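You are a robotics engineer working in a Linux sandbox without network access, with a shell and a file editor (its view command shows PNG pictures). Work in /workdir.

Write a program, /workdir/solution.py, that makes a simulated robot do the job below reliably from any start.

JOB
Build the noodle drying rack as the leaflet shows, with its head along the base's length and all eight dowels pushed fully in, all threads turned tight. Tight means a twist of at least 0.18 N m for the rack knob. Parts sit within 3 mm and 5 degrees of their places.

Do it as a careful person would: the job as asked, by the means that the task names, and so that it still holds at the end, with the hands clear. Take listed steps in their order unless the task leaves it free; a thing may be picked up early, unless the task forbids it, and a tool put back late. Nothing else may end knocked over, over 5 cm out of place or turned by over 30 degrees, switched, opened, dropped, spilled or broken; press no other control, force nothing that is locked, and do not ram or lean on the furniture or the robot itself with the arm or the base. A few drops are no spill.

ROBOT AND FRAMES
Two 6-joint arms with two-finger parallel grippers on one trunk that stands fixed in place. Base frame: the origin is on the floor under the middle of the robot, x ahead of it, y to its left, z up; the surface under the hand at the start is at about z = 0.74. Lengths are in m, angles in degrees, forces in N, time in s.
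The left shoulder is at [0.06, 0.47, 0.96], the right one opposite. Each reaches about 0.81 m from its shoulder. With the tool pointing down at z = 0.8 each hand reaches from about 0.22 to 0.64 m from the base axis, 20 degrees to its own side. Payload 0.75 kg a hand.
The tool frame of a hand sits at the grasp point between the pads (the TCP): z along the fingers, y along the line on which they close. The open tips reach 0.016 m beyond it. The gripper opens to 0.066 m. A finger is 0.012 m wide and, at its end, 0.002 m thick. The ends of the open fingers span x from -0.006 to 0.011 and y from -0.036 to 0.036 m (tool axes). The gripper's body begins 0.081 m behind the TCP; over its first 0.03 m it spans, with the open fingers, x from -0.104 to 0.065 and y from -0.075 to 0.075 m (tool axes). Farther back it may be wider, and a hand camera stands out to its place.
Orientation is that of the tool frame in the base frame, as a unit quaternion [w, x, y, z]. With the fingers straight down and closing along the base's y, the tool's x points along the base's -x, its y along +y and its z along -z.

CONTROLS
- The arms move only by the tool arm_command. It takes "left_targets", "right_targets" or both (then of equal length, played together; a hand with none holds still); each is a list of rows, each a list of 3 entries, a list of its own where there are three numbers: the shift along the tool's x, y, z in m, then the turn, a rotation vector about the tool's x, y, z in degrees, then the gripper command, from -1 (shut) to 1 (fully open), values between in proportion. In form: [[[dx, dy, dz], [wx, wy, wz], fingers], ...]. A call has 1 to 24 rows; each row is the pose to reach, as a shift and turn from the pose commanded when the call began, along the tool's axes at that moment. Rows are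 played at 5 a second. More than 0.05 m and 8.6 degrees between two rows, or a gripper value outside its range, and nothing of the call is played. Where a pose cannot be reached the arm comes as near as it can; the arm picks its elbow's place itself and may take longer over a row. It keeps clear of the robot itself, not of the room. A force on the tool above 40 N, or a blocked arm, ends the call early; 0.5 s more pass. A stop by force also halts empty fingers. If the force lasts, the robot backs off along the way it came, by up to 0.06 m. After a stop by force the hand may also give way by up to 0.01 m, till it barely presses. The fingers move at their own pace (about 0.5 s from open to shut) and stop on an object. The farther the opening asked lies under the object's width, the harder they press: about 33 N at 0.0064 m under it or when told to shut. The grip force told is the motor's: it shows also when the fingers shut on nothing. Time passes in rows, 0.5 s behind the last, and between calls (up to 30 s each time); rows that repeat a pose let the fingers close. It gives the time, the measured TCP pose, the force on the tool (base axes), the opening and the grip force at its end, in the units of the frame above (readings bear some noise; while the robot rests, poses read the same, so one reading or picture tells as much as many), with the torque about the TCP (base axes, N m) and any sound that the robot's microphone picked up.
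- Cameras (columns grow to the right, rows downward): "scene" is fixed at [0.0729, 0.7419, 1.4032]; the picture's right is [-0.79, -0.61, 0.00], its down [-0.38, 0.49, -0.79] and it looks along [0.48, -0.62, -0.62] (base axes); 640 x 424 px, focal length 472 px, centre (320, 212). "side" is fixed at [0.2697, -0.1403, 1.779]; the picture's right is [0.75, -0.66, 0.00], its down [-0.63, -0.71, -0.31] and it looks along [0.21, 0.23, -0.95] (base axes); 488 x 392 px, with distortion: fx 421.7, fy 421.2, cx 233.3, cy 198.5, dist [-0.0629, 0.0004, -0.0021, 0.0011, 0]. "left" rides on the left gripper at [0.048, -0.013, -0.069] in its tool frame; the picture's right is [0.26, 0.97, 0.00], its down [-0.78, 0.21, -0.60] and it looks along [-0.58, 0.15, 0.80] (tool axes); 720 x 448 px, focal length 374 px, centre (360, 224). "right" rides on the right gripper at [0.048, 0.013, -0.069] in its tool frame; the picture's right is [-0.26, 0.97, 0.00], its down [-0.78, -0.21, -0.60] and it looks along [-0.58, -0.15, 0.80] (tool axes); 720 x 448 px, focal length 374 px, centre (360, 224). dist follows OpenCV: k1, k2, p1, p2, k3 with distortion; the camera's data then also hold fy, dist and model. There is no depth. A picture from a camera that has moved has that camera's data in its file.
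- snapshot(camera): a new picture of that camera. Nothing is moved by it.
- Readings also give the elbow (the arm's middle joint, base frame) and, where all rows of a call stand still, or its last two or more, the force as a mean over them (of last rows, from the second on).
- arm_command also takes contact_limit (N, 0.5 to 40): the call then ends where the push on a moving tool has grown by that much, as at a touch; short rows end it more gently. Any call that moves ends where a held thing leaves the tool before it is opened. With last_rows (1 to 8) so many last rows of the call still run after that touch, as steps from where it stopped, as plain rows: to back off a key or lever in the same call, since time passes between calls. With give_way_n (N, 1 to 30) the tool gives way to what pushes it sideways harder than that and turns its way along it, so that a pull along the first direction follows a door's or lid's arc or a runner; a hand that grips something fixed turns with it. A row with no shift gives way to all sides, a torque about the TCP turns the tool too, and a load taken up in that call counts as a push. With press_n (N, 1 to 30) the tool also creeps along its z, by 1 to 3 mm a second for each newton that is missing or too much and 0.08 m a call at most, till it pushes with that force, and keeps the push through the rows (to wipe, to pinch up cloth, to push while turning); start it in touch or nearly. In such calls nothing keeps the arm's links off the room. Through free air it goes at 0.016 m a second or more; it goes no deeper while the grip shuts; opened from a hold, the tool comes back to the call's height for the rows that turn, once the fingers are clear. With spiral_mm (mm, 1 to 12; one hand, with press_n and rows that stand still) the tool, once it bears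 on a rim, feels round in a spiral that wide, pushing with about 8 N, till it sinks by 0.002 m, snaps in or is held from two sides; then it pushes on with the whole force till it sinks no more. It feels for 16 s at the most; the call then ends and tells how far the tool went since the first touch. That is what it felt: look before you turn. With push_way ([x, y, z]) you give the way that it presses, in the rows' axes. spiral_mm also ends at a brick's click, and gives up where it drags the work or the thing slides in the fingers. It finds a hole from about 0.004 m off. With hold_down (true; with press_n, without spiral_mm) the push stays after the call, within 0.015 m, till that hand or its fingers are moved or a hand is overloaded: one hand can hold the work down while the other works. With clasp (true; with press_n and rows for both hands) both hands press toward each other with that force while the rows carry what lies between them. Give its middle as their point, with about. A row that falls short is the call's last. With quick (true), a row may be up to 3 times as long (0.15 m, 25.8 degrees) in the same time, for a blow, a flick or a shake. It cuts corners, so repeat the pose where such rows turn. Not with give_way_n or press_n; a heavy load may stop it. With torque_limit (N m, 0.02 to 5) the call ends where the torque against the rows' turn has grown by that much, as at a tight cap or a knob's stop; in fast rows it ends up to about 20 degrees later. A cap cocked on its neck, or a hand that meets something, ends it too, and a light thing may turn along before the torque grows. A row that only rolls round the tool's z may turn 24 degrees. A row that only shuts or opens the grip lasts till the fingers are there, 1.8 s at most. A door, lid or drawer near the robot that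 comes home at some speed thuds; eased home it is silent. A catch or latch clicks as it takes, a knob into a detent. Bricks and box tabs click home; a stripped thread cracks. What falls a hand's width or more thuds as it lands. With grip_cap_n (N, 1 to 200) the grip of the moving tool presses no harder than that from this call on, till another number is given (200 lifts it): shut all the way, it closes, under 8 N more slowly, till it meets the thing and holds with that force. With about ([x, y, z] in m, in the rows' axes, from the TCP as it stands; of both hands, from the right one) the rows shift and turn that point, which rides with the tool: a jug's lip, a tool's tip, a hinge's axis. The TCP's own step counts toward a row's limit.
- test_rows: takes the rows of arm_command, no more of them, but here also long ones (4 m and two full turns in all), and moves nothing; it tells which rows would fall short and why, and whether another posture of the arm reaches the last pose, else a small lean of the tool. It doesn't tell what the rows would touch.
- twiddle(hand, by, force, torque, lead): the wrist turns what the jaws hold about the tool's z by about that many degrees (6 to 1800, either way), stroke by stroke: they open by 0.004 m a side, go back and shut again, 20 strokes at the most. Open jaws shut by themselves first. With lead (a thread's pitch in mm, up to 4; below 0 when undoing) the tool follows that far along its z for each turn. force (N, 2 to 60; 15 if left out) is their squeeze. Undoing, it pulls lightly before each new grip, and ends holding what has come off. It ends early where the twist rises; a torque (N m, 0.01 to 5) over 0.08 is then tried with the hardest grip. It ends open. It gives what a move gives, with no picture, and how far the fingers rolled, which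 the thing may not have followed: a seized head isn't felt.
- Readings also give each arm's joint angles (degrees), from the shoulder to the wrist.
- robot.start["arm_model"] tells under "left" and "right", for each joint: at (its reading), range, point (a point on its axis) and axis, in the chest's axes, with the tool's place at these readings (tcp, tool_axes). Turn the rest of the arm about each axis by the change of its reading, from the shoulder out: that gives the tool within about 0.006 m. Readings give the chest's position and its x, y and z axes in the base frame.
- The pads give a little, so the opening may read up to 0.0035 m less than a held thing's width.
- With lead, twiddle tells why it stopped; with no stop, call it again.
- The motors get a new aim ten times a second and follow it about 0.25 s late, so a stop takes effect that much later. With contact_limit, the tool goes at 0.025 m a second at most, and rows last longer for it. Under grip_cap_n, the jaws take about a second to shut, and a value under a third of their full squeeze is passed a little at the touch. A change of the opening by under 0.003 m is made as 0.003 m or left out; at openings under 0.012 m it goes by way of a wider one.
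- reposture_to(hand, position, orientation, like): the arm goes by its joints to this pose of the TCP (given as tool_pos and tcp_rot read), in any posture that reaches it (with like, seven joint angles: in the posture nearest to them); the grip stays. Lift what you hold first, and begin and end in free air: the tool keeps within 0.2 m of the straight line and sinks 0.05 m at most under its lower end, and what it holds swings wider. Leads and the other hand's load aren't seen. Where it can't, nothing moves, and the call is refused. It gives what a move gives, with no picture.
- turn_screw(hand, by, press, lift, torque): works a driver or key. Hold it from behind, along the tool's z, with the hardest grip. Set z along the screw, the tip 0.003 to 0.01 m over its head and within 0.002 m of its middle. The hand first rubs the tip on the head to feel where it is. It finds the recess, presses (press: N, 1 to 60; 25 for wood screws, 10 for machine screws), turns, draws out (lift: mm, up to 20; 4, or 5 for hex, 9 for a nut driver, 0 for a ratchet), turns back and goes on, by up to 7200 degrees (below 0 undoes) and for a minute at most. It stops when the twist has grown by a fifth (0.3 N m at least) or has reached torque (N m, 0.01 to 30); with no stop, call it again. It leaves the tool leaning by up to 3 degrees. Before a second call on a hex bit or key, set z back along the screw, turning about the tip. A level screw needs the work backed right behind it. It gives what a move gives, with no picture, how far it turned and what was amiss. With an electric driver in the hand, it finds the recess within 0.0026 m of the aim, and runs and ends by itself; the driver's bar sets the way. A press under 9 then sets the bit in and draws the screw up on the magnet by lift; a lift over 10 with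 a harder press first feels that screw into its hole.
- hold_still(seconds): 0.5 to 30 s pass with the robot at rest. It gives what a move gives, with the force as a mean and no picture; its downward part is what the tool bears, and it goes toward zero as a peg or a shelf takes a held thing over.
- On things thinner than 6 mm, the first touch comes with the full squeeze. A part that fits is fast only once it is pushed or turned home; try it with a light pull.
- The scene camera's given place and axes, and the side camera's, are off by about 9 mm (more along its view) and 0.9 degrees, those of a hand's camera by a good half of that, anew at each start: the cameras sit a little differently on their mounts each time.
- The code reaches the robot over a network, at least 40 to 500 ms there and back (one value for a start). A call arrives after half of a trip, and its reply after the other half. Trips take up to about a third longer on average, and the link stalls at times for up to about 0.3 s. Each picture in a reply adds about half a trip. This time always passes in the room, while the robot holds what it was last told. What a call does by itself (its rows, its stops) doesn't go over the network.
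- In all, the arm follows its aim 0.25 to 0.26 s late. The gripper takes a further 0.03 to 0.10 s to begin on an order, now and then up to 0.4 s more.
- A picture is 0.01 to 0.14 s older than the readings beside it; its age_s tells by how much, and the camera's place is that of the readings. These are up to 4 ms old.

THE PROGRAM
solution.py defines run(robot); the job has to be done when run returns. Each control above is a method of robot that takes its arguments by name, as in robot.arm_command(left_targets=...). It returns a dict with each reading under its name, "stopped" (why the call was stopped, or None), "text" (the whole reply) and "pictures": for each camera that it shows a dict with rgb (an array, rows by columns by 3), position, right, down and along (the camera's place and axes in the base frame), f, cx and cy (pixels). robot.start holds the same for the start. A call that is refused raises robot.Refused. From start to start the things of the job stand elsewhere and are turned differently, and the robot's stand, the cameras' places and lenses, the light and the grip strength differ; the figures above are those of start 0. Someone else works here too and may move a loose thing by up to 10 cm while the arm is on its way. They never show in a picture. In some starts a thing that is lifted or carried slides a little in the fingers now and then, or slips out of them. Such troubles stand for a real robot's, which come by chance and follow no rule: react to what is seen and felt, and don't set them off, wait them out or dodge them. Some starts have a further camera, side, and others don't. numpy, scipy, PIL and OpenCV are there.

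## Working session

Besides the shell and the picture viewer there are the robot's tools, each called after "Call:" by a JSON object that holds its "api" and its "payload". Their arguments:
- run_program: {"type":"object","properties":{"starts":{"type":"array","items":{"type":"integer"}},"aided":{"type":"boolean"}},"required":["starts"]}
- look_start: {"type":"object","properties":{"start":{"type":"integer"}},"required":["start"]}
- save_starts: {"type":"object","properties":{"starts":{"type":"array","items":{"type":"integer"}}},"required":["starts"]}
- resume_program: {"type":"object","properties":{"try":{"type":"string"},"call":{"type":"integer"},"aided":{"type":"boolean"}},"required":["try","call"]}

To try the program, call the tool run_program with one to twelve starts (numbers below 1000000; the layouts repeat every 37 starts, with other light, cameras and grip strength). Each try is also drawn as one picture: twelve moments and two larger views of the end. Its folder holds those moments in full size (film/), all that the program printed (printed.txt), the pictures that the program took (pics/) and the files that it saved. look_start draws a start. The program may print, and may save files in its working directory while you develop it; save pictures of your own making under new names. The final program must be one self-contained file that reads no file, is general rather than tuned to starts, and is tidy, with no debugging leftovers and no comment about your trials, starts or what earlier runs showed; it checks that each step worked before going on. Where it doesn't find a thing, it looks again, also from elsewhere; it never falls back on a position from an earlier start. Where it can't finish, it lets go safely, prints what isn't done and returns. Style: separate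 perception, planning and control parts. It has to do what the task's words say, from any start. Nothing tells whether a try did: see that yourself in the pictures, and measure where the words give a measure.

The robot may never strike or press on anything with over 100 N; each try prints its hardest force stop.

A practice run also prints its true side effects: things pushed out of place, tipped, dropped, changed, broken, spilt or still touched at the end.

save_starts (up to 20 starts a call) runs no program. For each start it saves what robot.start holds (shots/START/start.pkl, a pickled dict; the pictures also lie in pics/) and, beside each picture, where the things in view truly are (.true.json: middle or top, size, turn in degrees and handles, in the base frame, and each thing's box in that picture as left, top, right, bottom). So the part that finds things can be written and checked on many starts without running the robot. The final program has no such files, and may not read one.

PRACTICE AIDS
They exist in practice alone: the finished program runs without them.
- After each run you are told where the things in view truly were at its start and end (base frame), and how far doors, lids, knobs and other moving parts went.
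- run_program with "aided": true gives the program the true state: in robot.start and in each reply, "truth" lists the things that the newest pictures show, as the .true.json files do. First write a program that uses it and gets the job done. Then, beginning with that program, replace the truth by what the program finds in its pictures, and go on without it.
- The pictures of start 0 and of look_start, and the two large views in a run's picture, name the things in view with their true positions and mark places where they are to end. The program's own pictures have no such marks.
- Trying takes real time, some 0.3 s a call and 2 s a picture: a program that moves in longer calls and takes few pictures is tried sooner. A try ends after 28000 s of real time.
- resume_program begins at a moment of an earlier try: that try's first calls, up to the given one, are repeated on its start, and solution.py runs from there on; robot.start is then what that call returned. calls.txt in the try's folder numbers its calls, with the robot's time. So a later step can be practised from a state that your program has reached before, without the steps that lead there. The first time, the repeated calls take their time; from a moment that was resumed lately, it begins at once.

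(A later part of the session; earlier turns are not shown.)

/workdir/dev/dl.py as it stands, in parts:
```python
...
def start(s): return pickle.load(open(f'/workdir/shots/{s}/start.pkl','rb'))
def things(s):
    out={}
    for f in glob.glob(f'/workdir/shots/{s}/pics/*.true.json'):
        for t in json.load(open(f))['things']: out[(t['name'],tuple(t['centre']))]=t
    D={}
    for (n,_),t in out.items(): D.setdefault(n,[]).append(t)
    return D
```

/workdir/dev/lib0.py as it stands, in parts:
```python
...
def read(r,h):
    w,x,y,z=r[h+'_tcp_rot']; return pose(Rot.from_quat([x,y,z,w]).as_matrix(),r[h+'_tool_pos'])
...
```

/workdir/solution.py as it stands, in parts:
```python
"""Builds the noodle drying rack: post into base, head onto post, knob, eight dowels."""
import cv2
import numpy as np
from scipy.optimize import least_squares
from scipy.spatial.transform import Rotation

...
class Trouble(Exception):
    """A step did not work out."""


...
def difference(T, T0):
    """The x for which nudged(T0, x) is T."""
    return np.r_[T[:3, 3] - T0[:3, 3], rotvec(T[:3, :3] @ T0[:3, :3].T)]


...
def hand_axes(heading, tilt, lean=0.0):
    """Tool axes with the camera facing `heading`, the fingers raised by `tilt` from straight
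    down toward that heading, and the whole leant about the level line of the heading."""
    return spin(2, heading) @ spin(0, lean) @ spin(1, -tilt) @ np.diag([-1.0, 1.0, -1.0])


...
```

```bash
cd /workdir/dev && rm -f vv.pkl && cat t9.py t12.py dl.py mont.py e9.py e11.py e12.py; ls ../runs ../shots/0 ../shots/0/pics; cat ../shots/0/pics/000_scene.true.json | head -60
```

```text
from lib0 import *
from mont import mont
from scipy.optimize import least_squares
from scipy.sparse import lil_matrix
np.set_printoptions(precision=2,suppress=True,linewidth=170)
NOM={}
for h in CAM:
    Ms=[]
    for s in range(37):
        st=pickle.load(open(f'../shots/{s}/start.pkl','rb')); Ms.append(inv(read(st,h))@View(st['pictures'][h]).T)
    NOM[h]=pose(Rot.from_matrix([M[:3,:3] for M in Ms]).mean().as_matrix(),np.mean([M[:3,3] for M in Ms],0)); print(h,NOM[h][:3,3]*1000,logr(NOM[h][:3,:3]).tolist(),np.std([M[:3,3] for M in Ms],0)*1000)
D=[]
for s in range(37):
    st=pickle.load(open(f'../shots/{s}/start.pkl','rb'))
    for h in CAM: D.append(((s,h),View(st['pictures'][h]),0.066))
log,pics=pickle.load(open('../runs/004_start0/log.pkl','rb'))
for t,h,p,_,r in pics:
    if t=='finger' and r[h+'_finger_gap']>0.01: D.append(((0,h),View(p),r[h+'_finger_gap']))
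def lines(g,gap):
    xa,ya,za,xb,yb,zb,t,sx,sy,sx2,sy2=g; L=[]
    for s in(-1,1):
        m=np.array([1,s,1])/1000; A=np.array([xa,gap*500+ya,za]); B=np.array([xb,gap*500+yb,zb]); A2=A+[0,t,0]
        L+=[((A2+np.array([sx,sy,-1])*2)*m,(A2+np.array([sx,sy,-1])*30)*m,(A+B)/2*m),((A*.88+B*.12)*m,(A*.12+B*.88)*m,(A+[0,5,-20])*m),((B+np.array([-sx2,sy2,-1])*2)*m,(B+np.array([-sx2,sy2,-1])*45)*m,(A+[0,5,-20])*m)]
    return L
def samples(v,M,g,gap):
    P=[];N=[];I=[]
    for i,(a,b,c) in enumerate(lines(g,gap)):
        u=np.linspace(0,1,8 if i%3==1 else 20); X=a+np.outer(u,b-a); e=v.project(np.array([a,b,c]),M); t=unit(e[1]-e[0]); n=np.array([-t[1],t[0]]); n*=-np.sign(n@(e[2]-e[0]))
        P.append(X);N.append(np.tile(n,(len(u),1)));I+=[i]*len(u)
    return np.vstack(P),np.vstack(N),np.array(I)
def meas(v,uv,n,reach):
    s=np.arange(-2*reach-6,2*reach+7)*.5; G=uv[:,None]+s[None,:,None]*n[:,None]
    Y=v.sample(G).mean(-1); Lg=np.log(Y+8); d=Lg[:,8:]-Lg[:,:-8]; k=(d*(Y[:,:-8]<70)).argmax(1); N=np.arange(len(uv)); conf=d[N,k]
    g=np.clip(Y[:,2:]-Y[:,:-2],0,None)*(np.abs(np.arange(len(s)-2)-(k+3)[:,None])<=5); g=np.clip(g-.5*g.max(1,keepdims=True),0,None)
    off=(g*s[1:-1]).sum(1)/np.maximum(g.sum(1),1e-6); m=uv+n*off[:,None]
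    return m,(conf>0.5)&(m[:,0]>3)&(m[:,0]<716)&(m[:,1]>3)&(m[:,1]<444)
g=np.array([6,0,16,-6,0,16,2,0.25,0.4,0.1,0.0])
keys=sorted({d[0] for d in D}); X={}
for key,v,gp in D:
    if key in X: continue
    h=key[1]; P,N,I=samples(v,NOM[h],g,gp); r=np.arange(-12,12.1,1)/1000; G=np.stack(np.meshgrid(r,r,r),-1).reshape(-1,3)
    k=(np.arange(len(P))%48%28<8)|(I%3==1); P=P[k];N=N[k]
    uv=v.project(P[None]-G[:,None],NOM[h]); Y=cv2.GaussianBlur(sig((55-v.rgb.max(-1))/8).astype(np.float32),(0,0),2)
    sc=(v.sample(uv-4*N,Y)-v.sample(uv+4*N,Y)).mean(1); X[key]=np.r_[G[sc.argmax()]*1000,0,0,0]
def mount(key,x): return nudge(NOM[key[1]],np.r_[x[:3]/1000,np.radians(x[3:])])
for reach in(25,12,6,3,3):
    O=[]
    for key,v,gp in D:
        M=mount(key,X[key]); P,N,I=samples(v,M,g,gp); m,ok=meas(v,v.project(P,M),N,reach); O.append((m[ok],I[ok]))
    def res(x):
        R=[]
        for (key,v,gp),(m,I) in zip(D,O):
            j=11+6*keys.index(key); M=mount(key,x[j:j+6]); E=v.project(np.array(lines(x[:11],gp))[:,:2],M); t=nrm(E[:,1]-E[:,0])
            d=m-E[I,0]; R.append((d[:,0]*t[I,1]-d[:,1]*t[I,0])/max(1,reach/4))
        return np.r_[np.concatenate(R),(x[11:].reshape(-1,6)/[6,6,6,1,1,1]).ravel()]
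    x=np.r_[g,np.concatenate([X[k] for k in keys])]; n=len(res(x)); S=lil_matrix((n,len(x))); i=0
    for (key,v,gp),(m,I) in zip(D,O):
        j=11+6*keys.index(key); S[i:i+len(m),:11]=1; S[i:i+len(m),j:j+6]=1; i+=len(m)
    for k in range(len(x)-11): S[i+k,11+k]=1
    from scipy.optimize._numdiff import approx_derivative,group_columns
    gr=group_columns(S)
    for it in range(6):
        r=res(x); J=approx_derivative(res,x,method='2-point',sparsity=(S,gr)); w=np.ones(n); w[:i]=1/(1+(r[:i]/0.7)**2)
        H=(J.T@J.multiply(w[:,None])).toarray(); x=x-np.linalg.solve(H+1e-4*np.eye(len(x)),J.T@(w*r))
    g=x[:11]; X={k:x[11+6*j:17+6*j] for j,k in enumerate(keys)}
    print(reach,g,'med',np.median(np.abs(r[:i])),np.mean(np.abs(r[:i])<.6))
print('sd',np.sqrt(np.diag(np.linalg.inv(H)))[:17])
A=np.array(list(X.values())); print(A.mean(0),A.std(0),np.abs(A).max(0)); print(X[(0,'left')],X[(0,'right')]); print(g.round(3).tolist())
for h in CAM: print(h,np.mean([X[k] for k in keys if k[1]==h],0))
from lib0 import *
from mont import mont
from scipy.optimize import least_squares
np.set_printoptions(precision=2,suppress=True,linewidth=170)
out=pickle.load(open('cal0.pkl','rb')); st=pickle.load(open('../shots/0/start.pkl','rb'))
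NOM={'left':pose(rotv([-31.161,-23.981,72.430]),[.0479,-.0127,-.0693]),'right':pose(rotv([-25.673,-33.408,100.795]),[.0479,.0127,-.0693])}
FX={'left':[-7.33,0.1,6.11,-0.32,-0.33,-0.5],'right':[-3.63,-1.38,6.05,-0.12,-0.35,-0.17]}
K={h:Kin(st,h) for h in NOM}
def tru(h,x,Tcam,qn):
    b=View(st['pictures'][h]).T[:3,3]-(read(st,h)@NOM[h])[:3,3] if h not in B0 else B0[h]; B0[h]=b
    Tr=Tcam@inv(NOM[h]); Tr[:3,3]-=b; q=K[h].ik(Tr,qn)
    T=K[h].fk(q+x[:6]); T[:3,3]+=x[12:15]/1000
    return T@nudge(NOM[h],np.r_[x[6:9]/1000,np.radians(x[9:12])])
B0={}
D=[o for o in out if o[0]=='cal']
def res(x,raw=False):
    R=[]
    for _,h,T0,T1,C,r in D:
        Tm=tru(h,x[:15] if h=='left' else x[15:30],T0,joints(r,h)); B=planar([.478,.086,.757],0)
        e=gap(T1,B@pose(rotv([0,0,x[32]]),[x[30]/1000,x[31]/1000,0])@inv(B)@Tm)
        R.append(e*[1000,1000,1000,57.3,57.3,57.3] if raw else np.linalg.solve(np.linalg.cholesky(C+np.diag([.0004**2]*3+[.0015**2]*3)),e))
    if raw: return np.array(R)
    for h,y in(('left',x[:15]),('right',x[15:30])): R+=[y[:6]/3,(y[6:12]-FX[h])/[.5,.5,.5,.15,.15,.15],y[12:]/1.5]
    return np.concatenate(R+[x[30:]/5])
s=least_squares(res,np.zeros(33),loss='soft_l1'); s=least_squares(res,s.x,loss='cauchy',f_scale=2); x=s.x
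print(x[:15],x[15:30],x[30:],B0,sep='\n'); R=res(x,True); print(np.median(np.abs(R[:22]),0),np.median(np.abs(R[22:]),0))
pickle.dump(x,open('x0.pkl','wb'))
log,pics=pickle.load(open('../runs/003_start0/log.pkl','rb')); log,pics2=pickle.load(open('../runs/004_start0/log.pkl','rb'))
VV={}
for i,(t,h,p,_,r) in enumerate(pics+pics2):
    if h in NOM:
        v=View(p); v.T=tru(h,x[:15] if h=='left' else x[15:30],v.T,joints(r,h)); VV[t if i<len(pics) else i-len(pics)]=v
pickle.dump(VV,open('vv.pkl','wb'))
import pickle,json,glob
exec(open('/workdir/dev/src/a_geometry.py').read()); exec(open('/workdir/dev/src/d_kinematics.py').read())
np.set_printoptions(precision=3,suppress=True,linewidth=200)
def start(s): return pickle.load(open(f'/workdir/shots/{s}/start.pkl','rb'))
def things(s):
    out={}
    for f in glob.glob(f'/workdir/shots/{s}/pics/*.true.json'):
        for t in json.load(open(f))['things']: out[(t['name'],tuple(t['centre']))]=t
    D={}
    for (n,_),t in out.items(): D.setdefault(n,[]).append(t)
    return D
import sys,cv2,numpy as np
def mont(files,out,cols=3,scale=1.0,labels=None):
    ims=[]
    for i,f in enumerate(files):
        im=cv2.imread(f) if isinstance(f,str) else f.copy()
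        if scale!=1: im=cv2.resize(im,None,fx=scale,fy=scale,interpolation=cv2.INTER_AREA if scale<1 else cv2.INTER_CUBIC)
        lab=labels[i] if labels else (f.split('/')[-1][:-4] if isinstance(f,str) else str(i))
        cv2.putText(im,lab,(4,16),0,0.5,(0,255,255),1,cv2.LINE_AA); ims.append(im)
    H=max(i.shape[0] for i in ims);W=max(i.shape[1] for i in ims)
    ims=[np.pad(i,((0,H-i.shape[0]),(0,W-i.shape[1]),(0,0))) for i in ims]
    cols=min(cols,len(ims))
    while len(ims)%cols: ims.append(np.zeros_like(ims[0]))
    cv2.imwrite(out,np.vstack([np.hstack(ims[i:i+cols]) for i in range(0,len(ims),cols)]),[cv2.IMWRITE_JPEG_QUALITY,92])
if __name__=='__main__':
    mont(sys.argv[3:],'/workdir/v/m.jpg',int(sys.argv[1]),float(sys.argv[2]))
def roll(R,to,rate=22,hold=2,**o):
    n=int(abs(to-R.aim[5])/rate)+1; aims=[R.aim+np.eye(6)[5]*(to-R.aim[5])*(i+1)/n for i in range(n)]; aims+=[aims[-1]]*hold
    r=R.link.call('arm_command',right_targets=R.rows(aims),**o); R.aim=aims[-1]
    if r['stopped']: R.aim[5]=R.motors()[5]
    return r
def run(robot):
    link,L,R=arms(robot)
    P=['rack knob','rack head']; T=R.tool(); print(R.joints())
    for i in range(9):
        R.opening=0; r=roll(R,150,torque_limit=0.2); show(link,'tw',R,T,P,'left',r); print(R.motors()[5])
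        if r['stopped']: break
        R.set_opening(.046); roll(R,-150); R.set_opening(0)
    R.set_opening(.046); roll(R,-50); R.set_opening(0)
    for i in range(14):
        r=roll(R,R.aim[5]+4,hold=3); link.picture('left'); print(round(R.aim[5],1),R.motors()[5].round(1),R.reading('ft_torque'),R.gap(),[(truth(link,n)[0]['yaw']) for n in P+['rack post']],brief(r))
    pickle.dump(LOG,open('log.pkl','wb'))
def run(robot):
    link,L,R=arms(robot)
    c=np.array([.405,-.059,.955]); yaw=-101; u=spin(2,yaw+180)@EX; l=spin(2,yaw+90)@EX; m=c+.036*l+.026*u
    def dow():
        link.picture('left'); t=max(truth(link,'dowel'),key=lambda t:t['centre'][2]); h=truth(link,'rack head')[0]; d=np.array(t['centre'])-h['centre']
        return np.array([d@u-.106,d@l-.036,d[2]])*1000,t['yaw'],np.round(np.diff(t['foot_top_z'])[0],3),h['centre'],h['yaw'],h['tilt']
    e=dow()[0]/1000; TL=shifted(L.tool(),-e[1]*l-e[2]*EZ-(e[0]-.003)*u); L.settle(TL); print(dow())
    TR=shifted(R.tool(),.004*u); R.glide(TR,.002,learn=False)
    for i in range(22):
        TL=shifted(TL,-.003*u); TR=shifted(TR,.002*u*(i>1))
        for a,T in((L,TL),(R,TR)):
            q=a.solve(T); a.nxt=q-a.offsets+a.lead(q,np.sign(q-a.joints()))
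        r=link.call('arm_command',left_targets=L.rows([L.nxt]*4),right_targets=R.rows([R.nxt]*4)); L.aim=L.nxt; R.aim=R.nxt
        f=lambda a,T:np.array([u,l,EZ])@difference(a.tool(),T)[:3]*1000
        print(len(LOG),f(L,TL).round(0),(L.force()@u).round(0),f(R,TR).round(0),(R.force()@u).round(0),*dow(),brief(r)[20:])
        if r['stopped']: break
    pickle.dump(LOG,open('log.pkl','wb'))
def run(robot):
    link,L,R=arms(robot)
    c=np.array([.405,-.059,.955]); yaw=-101; u=spin(2,yaw+180)@EX; l=spin(2,yaw+90)@EX; m=c+.036*l+.026*u
    def dow():
        link.picture('left'); t=max(truth(link,'dowel'),key=lambda t:t['centre'][2]); h=truth(link,'rack head')[0]; d=np.array(t['centre'])-h['centre']
        return np.array([d@u-.106,d@l-.036,d[2]])*1000,t['yaw'],float(np.round(np.diff(t['foot_top_z'])[0],3)),h['centre'],h['yaw'],h['tilt']
    e=dow()[0]/1000; T0=shifted(L.tool(),-e[1]*l-(e[2]-.002)*EZ-(e[0]-.004)*u); L.settle(T0)
    TR=shifted(R.tool(),.004*u); R.glide(TR,.002,learn=False)
    for a,b in((0,0),(2,0),(3.5,0),(-2,0),(-3.5,0),(0,2),(0,3.5),(0,-2),(0,-3.5)):
        T=shifted(T0,(a*l+b*EZ)/1000); L.glide(shifted(T,.006*u),.003,learn=False); L.glide(T,.002,learn=False); f=lambda T:(np.array([u,l,EZ])@difference(L.tool(),T)[:3]*1000).round(1)
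        T1=shifted(T,-.004*u); L.glide(T1,.002,learn=False); e1=f(shifted(T0,-.004*u))
        T1=shifted(T,-.016*u); L.glide(T1,.002,learn=False); print(a,b,e1,f(T1),*dow())
        L.glide(T,.003,learn=False)
    pickle.dump(LOG,open('log.pkl','wb'))
../runs:
003_start0
004_start0
005_start0
006_start0
007_start0
008_start0
009_start0
010_start0
011_start0
012_start0
013_start0
014_start0
015_start0
016_start0
017_start0
018_start0
019_start0
020_start0
021_start1
021_start2
021_start3
021_start4

../shots/0:
pics
start.pkl

../shots/0/pics:
000_left.json
000_left.png
000_left.true.json
000_right.json
000_right.png
000_right.true.json
000_scene.json
000_scene.png
000_scene.true.json
000_side.json
000_side.png
000_side.true.json
{"time_s": 0.0, "things": [{"name": "rack base", "centre": [0.478, 0.086, 0.757], "size": [0.16, 0.2, 0.034], "yaw": -163.0, "tilt": 0, "foot_top_z": [0.74, 0.774], "box": [316, 188, 415, 272]}, {"name": "rack post", "centre": [0.399, 0.37, 0.755], "size": [0.03, 0.03, 0.234], "yaw": 90.0, "tilt": 90, "foot_top_z": [0.74, 0.77], "box": [262, 290, 355, 387]}, {"name": "rack head", "centre": [0.366, -0.191, 0.755], "size": [0.052, 0.212, 0.03], "yaw": 4.0, "tilt": 0, "foot_top_z": [0.74, 0.77], "box": [442, 160, 496, 219]}, {"name": "dowel", "centre": [0.456, 0.342, 0.764], "size": [0.16, 0.012, 0.012], "yaw": -88.0, "tilt": 9, "foot_top_z": [0.757, 0.771], "box": [267, 273, 327, 334]}, {"name": "dowel", "centre": [0.494, 0.343, 0.764], "size": [0.16, 0.012, 0.012], "yaw": -88.0, "tilt": 9, "foot_top_z": [0.757, 0.771], "box": [250, 265, 310, 323]}, {"name": "dowel", "centre": [0.532, 0.345, 0.764], "size": [0.16, 0.012, 0.012], "yaw": -88.0, "tilt": 9, "foot_top_z": [0.757, 0.771], "box": [234, 257, 295, 313]}, {"name": "dowel", "centre": [0.57,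 0.346, 0.764], "size": [0.16, 0.012, 0.012], "yaw": -88.0, "tilt": 9, "foot_top_z": [0.757, 0.771], "box": [218, 250, 279, 304]}, {"name": "dowel", "centre": [0.56, -0.248, 0.764], "size": [0.16, 0.012, 0.012], "yaw": -60.0, "tilt": 9, "foot_top_z": [0.757, 0.771], "box": [408, 134, 414, 167]}, {"name": "dowel", "centre": [0.594, -0.228, 0.764], "size": [0.16, 0.012, 0.012], "yaw": -60.0, "tilt": 9, "foot_top_z": [0.757, 0.771], "box": [393, 133, 398, 166]}, {"name": "dowel", "centre": [0.627, -0.209, 0.764], "size": [0.16, 0.012, 0.012], "yaw": -60.0, "tilt": 9, "foot_top_z": [0.757, 0.771], "box": [378, 132, 384, 165]}, {"name": "dowel", "centre": [0.66, -0.19, 0.764], "size": [0.16, 0.012, 0.012], "yaw": -60.0, "tilt": 9, "foot_top_z": [0.757, 0.771], "box": [363, 141, 370, 164]}, {"name": "rack knob", "centre": [0.314, 0.091, 0.753], "size": [0.036, 0.036, 0.026], "yaw": 6.0, "tilt": 0, "foot_top_z": [0.74, 0.766], "box": [427, 252, 447, 273]}, {"name": "dowel rest", "centre": [0.512, 0.344, 0.751], "size": [0.12, 0.152, 0.023], "yaw": -88.0, "tilt": 0, "foot_top_z": [0.74, 0.763], "box": [221, 254, 327, 338]}, {"name": "dowel rest", "centre": [0.61, -0.219, 0.751], "size": [0.12, 0.152, 0.023], "yaw": -60.0, "tilt": 0, "foot_top_z": [0.74, 0.763], "box": [359, 136, 418, 169]}]}
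```

View /workdir/start0/pics/000_scene.png

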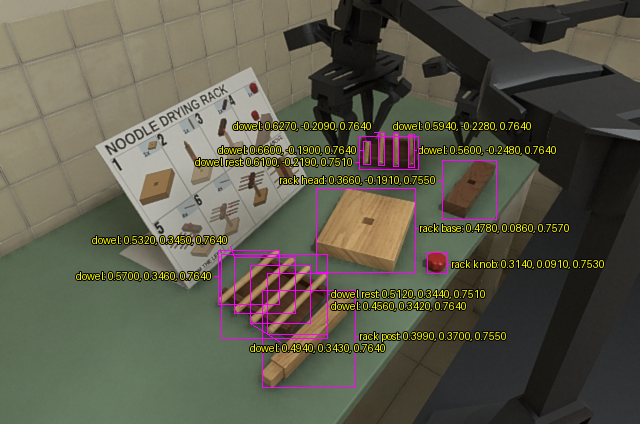

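View /workdir/start0/pics/000_side.png

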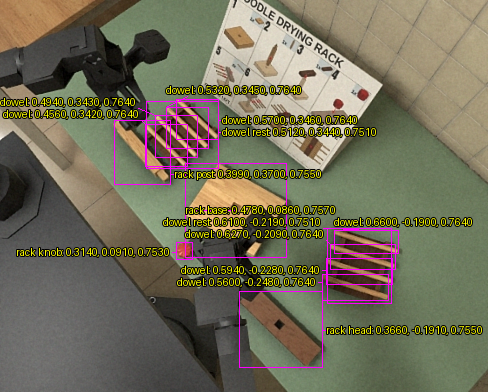

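```bash
cd /workdir && for r in 007 008 009 010 011 012 013 014 015 016 017 018 019 020; do echo $r $(ls runs/${r}_start0/pics/*.png 2>/dev/null | wc -l) $(ls runs/${r}_start0/pics/*.png 2>/dev/null | xargs -n1 basename | head -12 | tr '\n' ' '); done; python3 - <<'E'
exec(open('/workdir/dev/dl.py').read())
print({round(things(s)['rack base'][0]['foot_top_z'][0],4) for s in range(37) if 'rack base' in things(s)})
print([('side' in start(s)['pictures'])*1 for s in range(37)])
print([start(s)['chest position'] for s in range(0,37,6)])
E
```

```text
007 12 000_left.png 000_right.png 000_scene.png 000_side.png 010_left.png 013_side.png 015_side.png 016_left.png 019_scene.png 028_scene.png 029_left.png 030_right.png
008 15 031_right.png 039_right.png 041_right.png 044_right.png 046_right.png 048_right.png 051_right.png 053_right.png 055_right.png 058_right.png 060_right.png 063_right.png
009 16 054_right.png 057_right.png 059_right.png 062_right.png 064_right.png 067_right.png 069_right.png 072_right.png 074_right.png 076_right.png 079_right.png 081_right.png
010 8 087_right.png 096_right.png 101_right.png 103_right.png 106_right.png 108_side.png 110_side.png 118_left.png
011 14 111_side.png 120_left.png 127_left.png 133_left.png 134_right.png 136_left.png 139_left.png 141_left.png 143_left.png 145_left.png 147_left.png 150_left.png
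012 1 151_left.png
013 4 152_left.png 155_left.png 166_right.png 169_right.png
014 0
015 10 183_right.png 188_right.png 196_right.png 201_left.png 206_left.png 207_right.png 209_left.png 212_left.png 214_left.png 216_left.png
016 6 217_left.png 220_left.png 223_left.png 226_left.png 229_left.png 232_left.png
017 23 215_left.png 217_left.png 223_left.png 228_left.png 234_left.png 239_left.png 245_left.png 251_left.png 256_left.png 261_left.png 264_left.png 266_left.png
018 8 290_left.png 302_left.png 310_left.png 312_side.png 322_right.png 323_left.png 329_right.png 330_scene.png
019 25 332_scene.png 333_left.png 338_left.png 341_left.png 343_left.png 345_left.png 347_left.png 349_left.png 351_left.png 353_left.png 355_left.png 357_left.png
020 11 333_scene.png 334_left.png 344_left.png 351_left.png 357_left.png 364_left.png 370_left.png 376_left.png 383_left.png 389_left.png 396_left.png
{0.74}
[1, 1, 1, 1, 1, 1, 1, 1, 1, 1, 1, 1, 1, 1, 1, 1, 1, 1, 1, 1, 1, 1, 1, 1, 1, 1, 1, 1, 1, 1, 1, 1, 1, 1, 1, 1, 1]
[[0.0001, 0.0001, 0.9599], [0.0, 0.0002, 0.96], [-0.0001, 0.0, 0.9601], [-0.0001, 0.0, 0.9599], [-0.0, -0.0001, 0.96], [0.0001, 0.0, 0.96], [0.0001, -0.0, 0.96]]xargs: basename: terminated by signal 13
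xargs: basename: terminated by signal 13
xargs: basename: terminated by signal 13
basename: missing operand
Try 'basename --help' for more information.
xargs: basename: terminated by signal 13
xargs: basename: terminated by signal 13
```

```bash
cd /workdir/runs && python3 ../dev/mont.py 3 0.62 007_start0/pics/016_left.png 007_start0/pics/029_left.png 008_start0/pics/031_right.png 011_start0/pics/120_left.png 011_start0/pics/133_left.png 011_start0/pics/134_right.png 013_start0/pics/166_right.png 015_start0/pics/206_left.png 018_start0/pics/290_left.png 018_start0/pics/310_left.png 018_start0/pics/322_right.png 018_start0/pics/329_right.png
```

```text
(no output)
```

View /workdir/v/m.jpg

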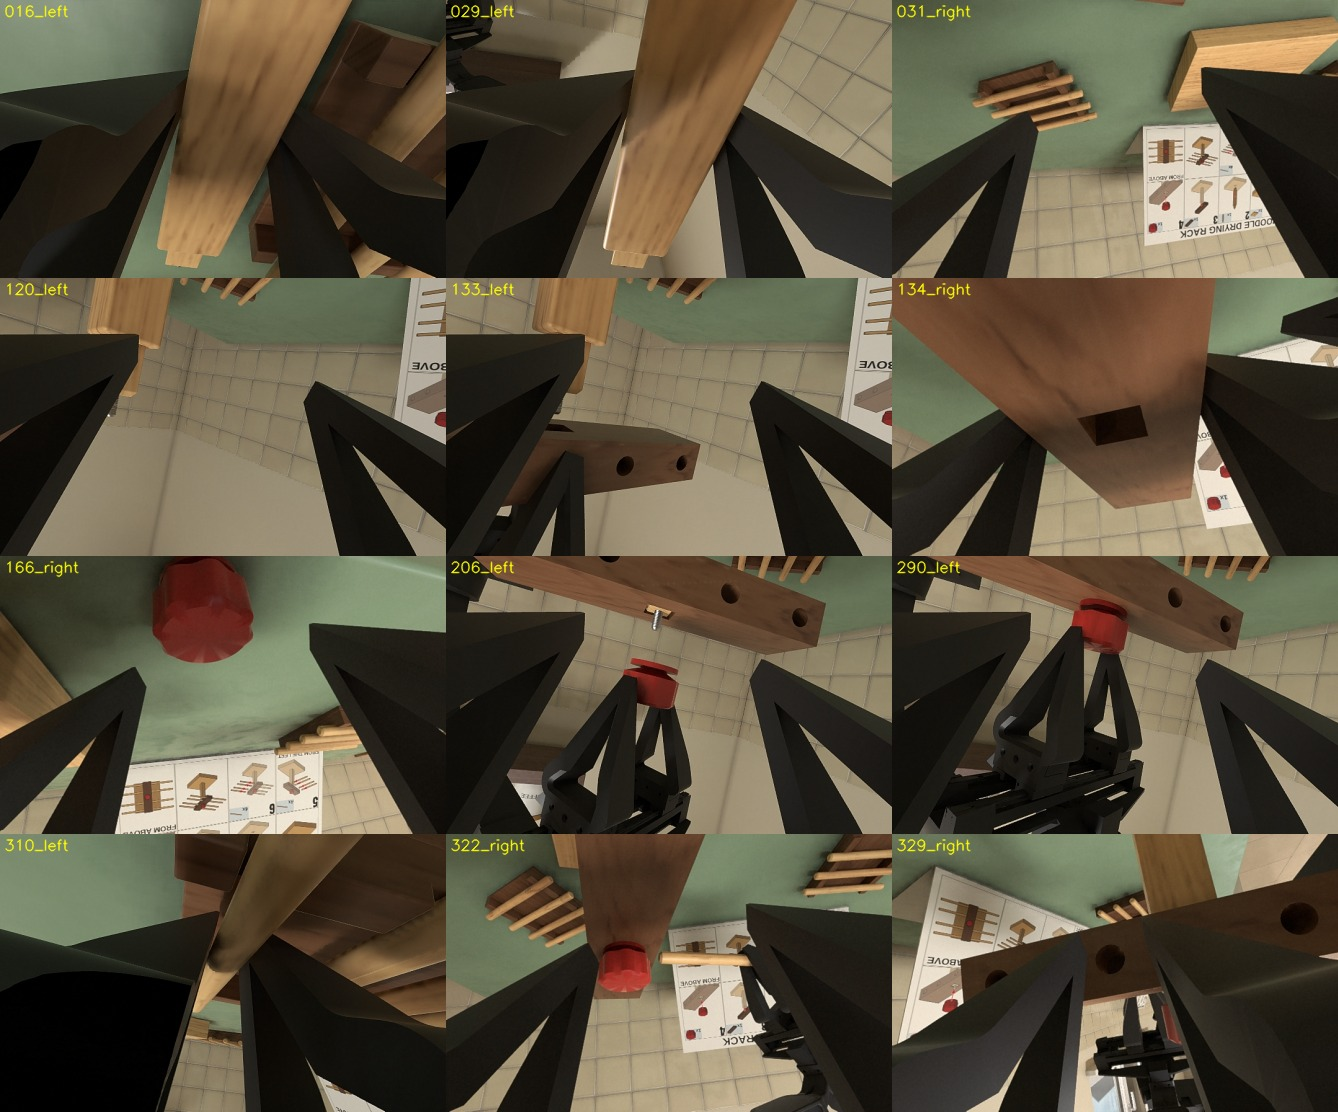

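```bash
cd /workdir/dev && mkdir -p old && cp -r src old/src0 && mv e*.py t[0-9]*.py u[0-9].py base.py bot.py col.py kin.py cal0.pkl old/ && cat > src/a_geometry.py <<'E'
"""Builds the noodle drying rack: post into base, head onto post, knob, eight dowels.

Lengths are in metres and angles in degrees; a pose is a 4 x 4 matrix in the robot's base frame.
The parts of the program: geometry, models, perception, planning, control and the job itself.
"""
from itertools import product

import cv2
import numpy as np
from scipy.optimize import least_squares
from scipy.sparse.csgraph import dijkstra
from scipy.spatial.transform import Rotation

# ================================================================================ geometry

EX, EY, EZ = np.eye(3)
TABLE_Z = 0.74


class Trouble(Exception):
    """A step did not work out."""


def norm(v):
    return np.linalg.norm(v, axis=-1)


def unit(v):
    v = np.asarray(v, float)
    return v / np.maximum(norm(v), 1e-12)[..., None]


def dot(a, b):
    return (a * b).sum(-1)


def wrap(angle, period=360.0):
    return (angle + period / 2) % period - period / 2


def grid(*axes):
    """All combinations of the values, one flat array for each axis."""
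    return [a.ravel() for a in np.meshgrid(*axes, indexing='ij')]


def rot(vector):
    return Rotation.from_rotvec(np.array(vector, float), degrees=True).as_matrix()


def rotvec(matrix):
    return Rotation.from_matrix(np.array(matrix)).as_rotvec(degrees=True)


def spin(axis, degrees):
    """Rotation matrices about a coordinate axis (0, 1 or 2)."""
    c, s = np.cos(np.radians(degrees)), np.sin(np.radians(degrees))
    i, j = (axis + 1) % 3, (axis + 2) % 3
    R = np.zeros(np.shape(c) + (3, 3))
    R[..., axis, axis] = 1
    R[..., i, i], R[..., i, j], R[..., j, i], R[..., j, j] = c, -s, s, c
    return R


def pose(R=np.eye(3), p=(0, 0, 0)):
    R, p = np.asarray(R, float), np.asarray(p, float)
    T = np.zeros(np.broadcast_shapes(R.shape[:-2], p.shape[:-1]) + (4, 4))
    T[..., :3, :3], T[..., :3, 3], T[..., 3, 3] = R, p, 1
    return T


inv = np.linalg.inv


def apply(T, points):
    points = np.asarray(points, float)
    if points.ndim == 1:
        return T[..., :3, :3] @ points + T[..., :3, 3]
    return points @ np.swapaxes(T[..., :3, :3], -1, -2) + T[..., None, :3, 3]


def shifted(T, by):
    return pose(T[..., :3, :3], T[..., :3, 3] + by)


def nudged(T, x):
    """T shifted by x[:3] and turned about its own origin by x[3:], in its parent's axes."""
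    return pose(rot(x[..., 3:]) @ T[..., :3, :3], T[..., :3, 3] + x[..., :3])


def difference(T, T0):
    """The x for which nudged(T0, x) is T."""
    turn = rotvec(T[..., :3, :3] @ np.swapaxes(T0[..., :3, :3], -1, -2))
    return np.concatenate([T[..., :3, 3] - T0[..., :3, 3], turn], -1)


def level(x, y, z, yaw):
    return pose(spin(2, yaw), np.stack(np.broadcast_arrays(x, y, z), -1))


def bearing(v):
    return np.degrees(np.arctan2(v[..., 1], v[..., 0]))


def yaw_of(T):
    return bearing(T[..., :3, 0])


def angle_between(a, b):
    return np.degrees(np.arccos(np.clip(dot(unit(a), unit(b)), -1, 1)))


def hand_axes(heading, tilt, lean=0.0):
    """Tool axes with the camera facing `heading`, the fingers raised by `tilt` from straight
    down toward that heading, and the whole leant about the level line of the heading."""
    return spin(2, heading) @ spin(0, lean) @ spin(1, -np.asarray(tilt)) @ np.diag([-1.0, 1.0, -1.0])


E
python3 - <<'E'
import pickle,numpy as np,scipy
print(scipy.__version__,np.__version__)
np.set_printoptions(precision=3,suppress=True,linewidth=200)
S=[pickle.load(open(f'/workdir/shots/{s}/start.pkl','rb')) for s in range(37)]
for c in('scene','side'):
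    P=np.array([np.r_[s['pictures'][c]['position'],s['pictures'][c]['along'],s['pictures'][c]['f'],s['pictures'][c]['rgb'].shape[:2]] for s in S]); print(c,P.min(0),P.max(0))
for c in('left','right'):
    P=np.array([np.r_[s[c+'_tool_pos'],s['pictures'][c]['f'],s['pictures'][c]['rgb'].shape[:2],s[c+'_joint angles']] for s in S]); print(c,P.min(0),P.max(0),sep='\n')
print(S[0].keys(), S[0]['pictures']['side'].keys(), S[0]['pictures']['left'].keys())
print([('dist' in s['pictures'][c])*1 for s in S[:12] for c in s['pictures']])
E
python3 mont.py 4 0.52 ../shots/{1,2,3,5,8,13,24,30}/pics/000_scene.png ../shots/{1,2,3,5,8,13,24,30}/pics/000_side.png
```

```text
1.16.1 2.3.5
scene [ -0.292  -0.752   1.342  -0.408  -0.799  -0.87  385.2   424.    640.   ] [  0.918   0.955   2.274   0.584   0.811  -0.576 582.5   424.    640.   ]
side [ -0.022  -0.343   1.711  -0.355  -0.294  -0.994 328.4   392.    488.   ] [  0.737   0.443   2.169   0.391   0.254  -0.915 506.9   392.    488.   ]
left
[  0.269   0.101   0.964 374.3   448.    720.    -40.7    -2.3     0.     64.6    -0.1    78.7   -40.6  ]
[  0.422   0.707   1.092 374.3   448.    720.     60.     21.7     0.     95.5     0.1    98.4    59.9  ]
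right
[  0.263  -0.685   0.962 374.3   448.    720.    -36.3     2.3     0.     49.9    -0.1    80.3   -36.3  ]
[  0.457  -0.052   1.081 374.3   448.    720.     61.4    32.6     0.     93.3     0.2   103.8    61.3  ]
dict_keys(['stopped', 'text', 't', 'left_tool_pos', 'left_tcp_rot', 'left_contact_force', 'left_ft_torque', 'left_finger_gap', 'left_grip_force', 'left_joint angles', 'left_elbow', 'right_tool_pos', 'right_tcp_rot', 'right_contact_force', 'right_ft_torque', 'right_finger_gap', 'right_grip_force', 'right_joint angles', 'right_elbow', 'chest position', 'chest axes', 'pictures', 'arm_model']) dict_keys(['position', 'right', 'down', 'along', 'f', 'cx', 'cy', 'fy', 'dist', 'model', 'age_s', 'rgb']) dict_keys(['position', 'right', 'down', 'along', 'f', 'cx', 'cy', 'age_s', 'rgb'])
[0, 0, 0, 1, 0, 0, 0, 1, 0, 0, 0, 1, 0, 0, 0, 1, 0, 0, 0, 1, 0, 0, 0, 1, 0, 0, 0, 1, 0, 0, 0, 1, 0, 0, 0, 1, 0, 0, 0, 1, 0, 0, 0, 1, 0, 0, 0, 1]
```

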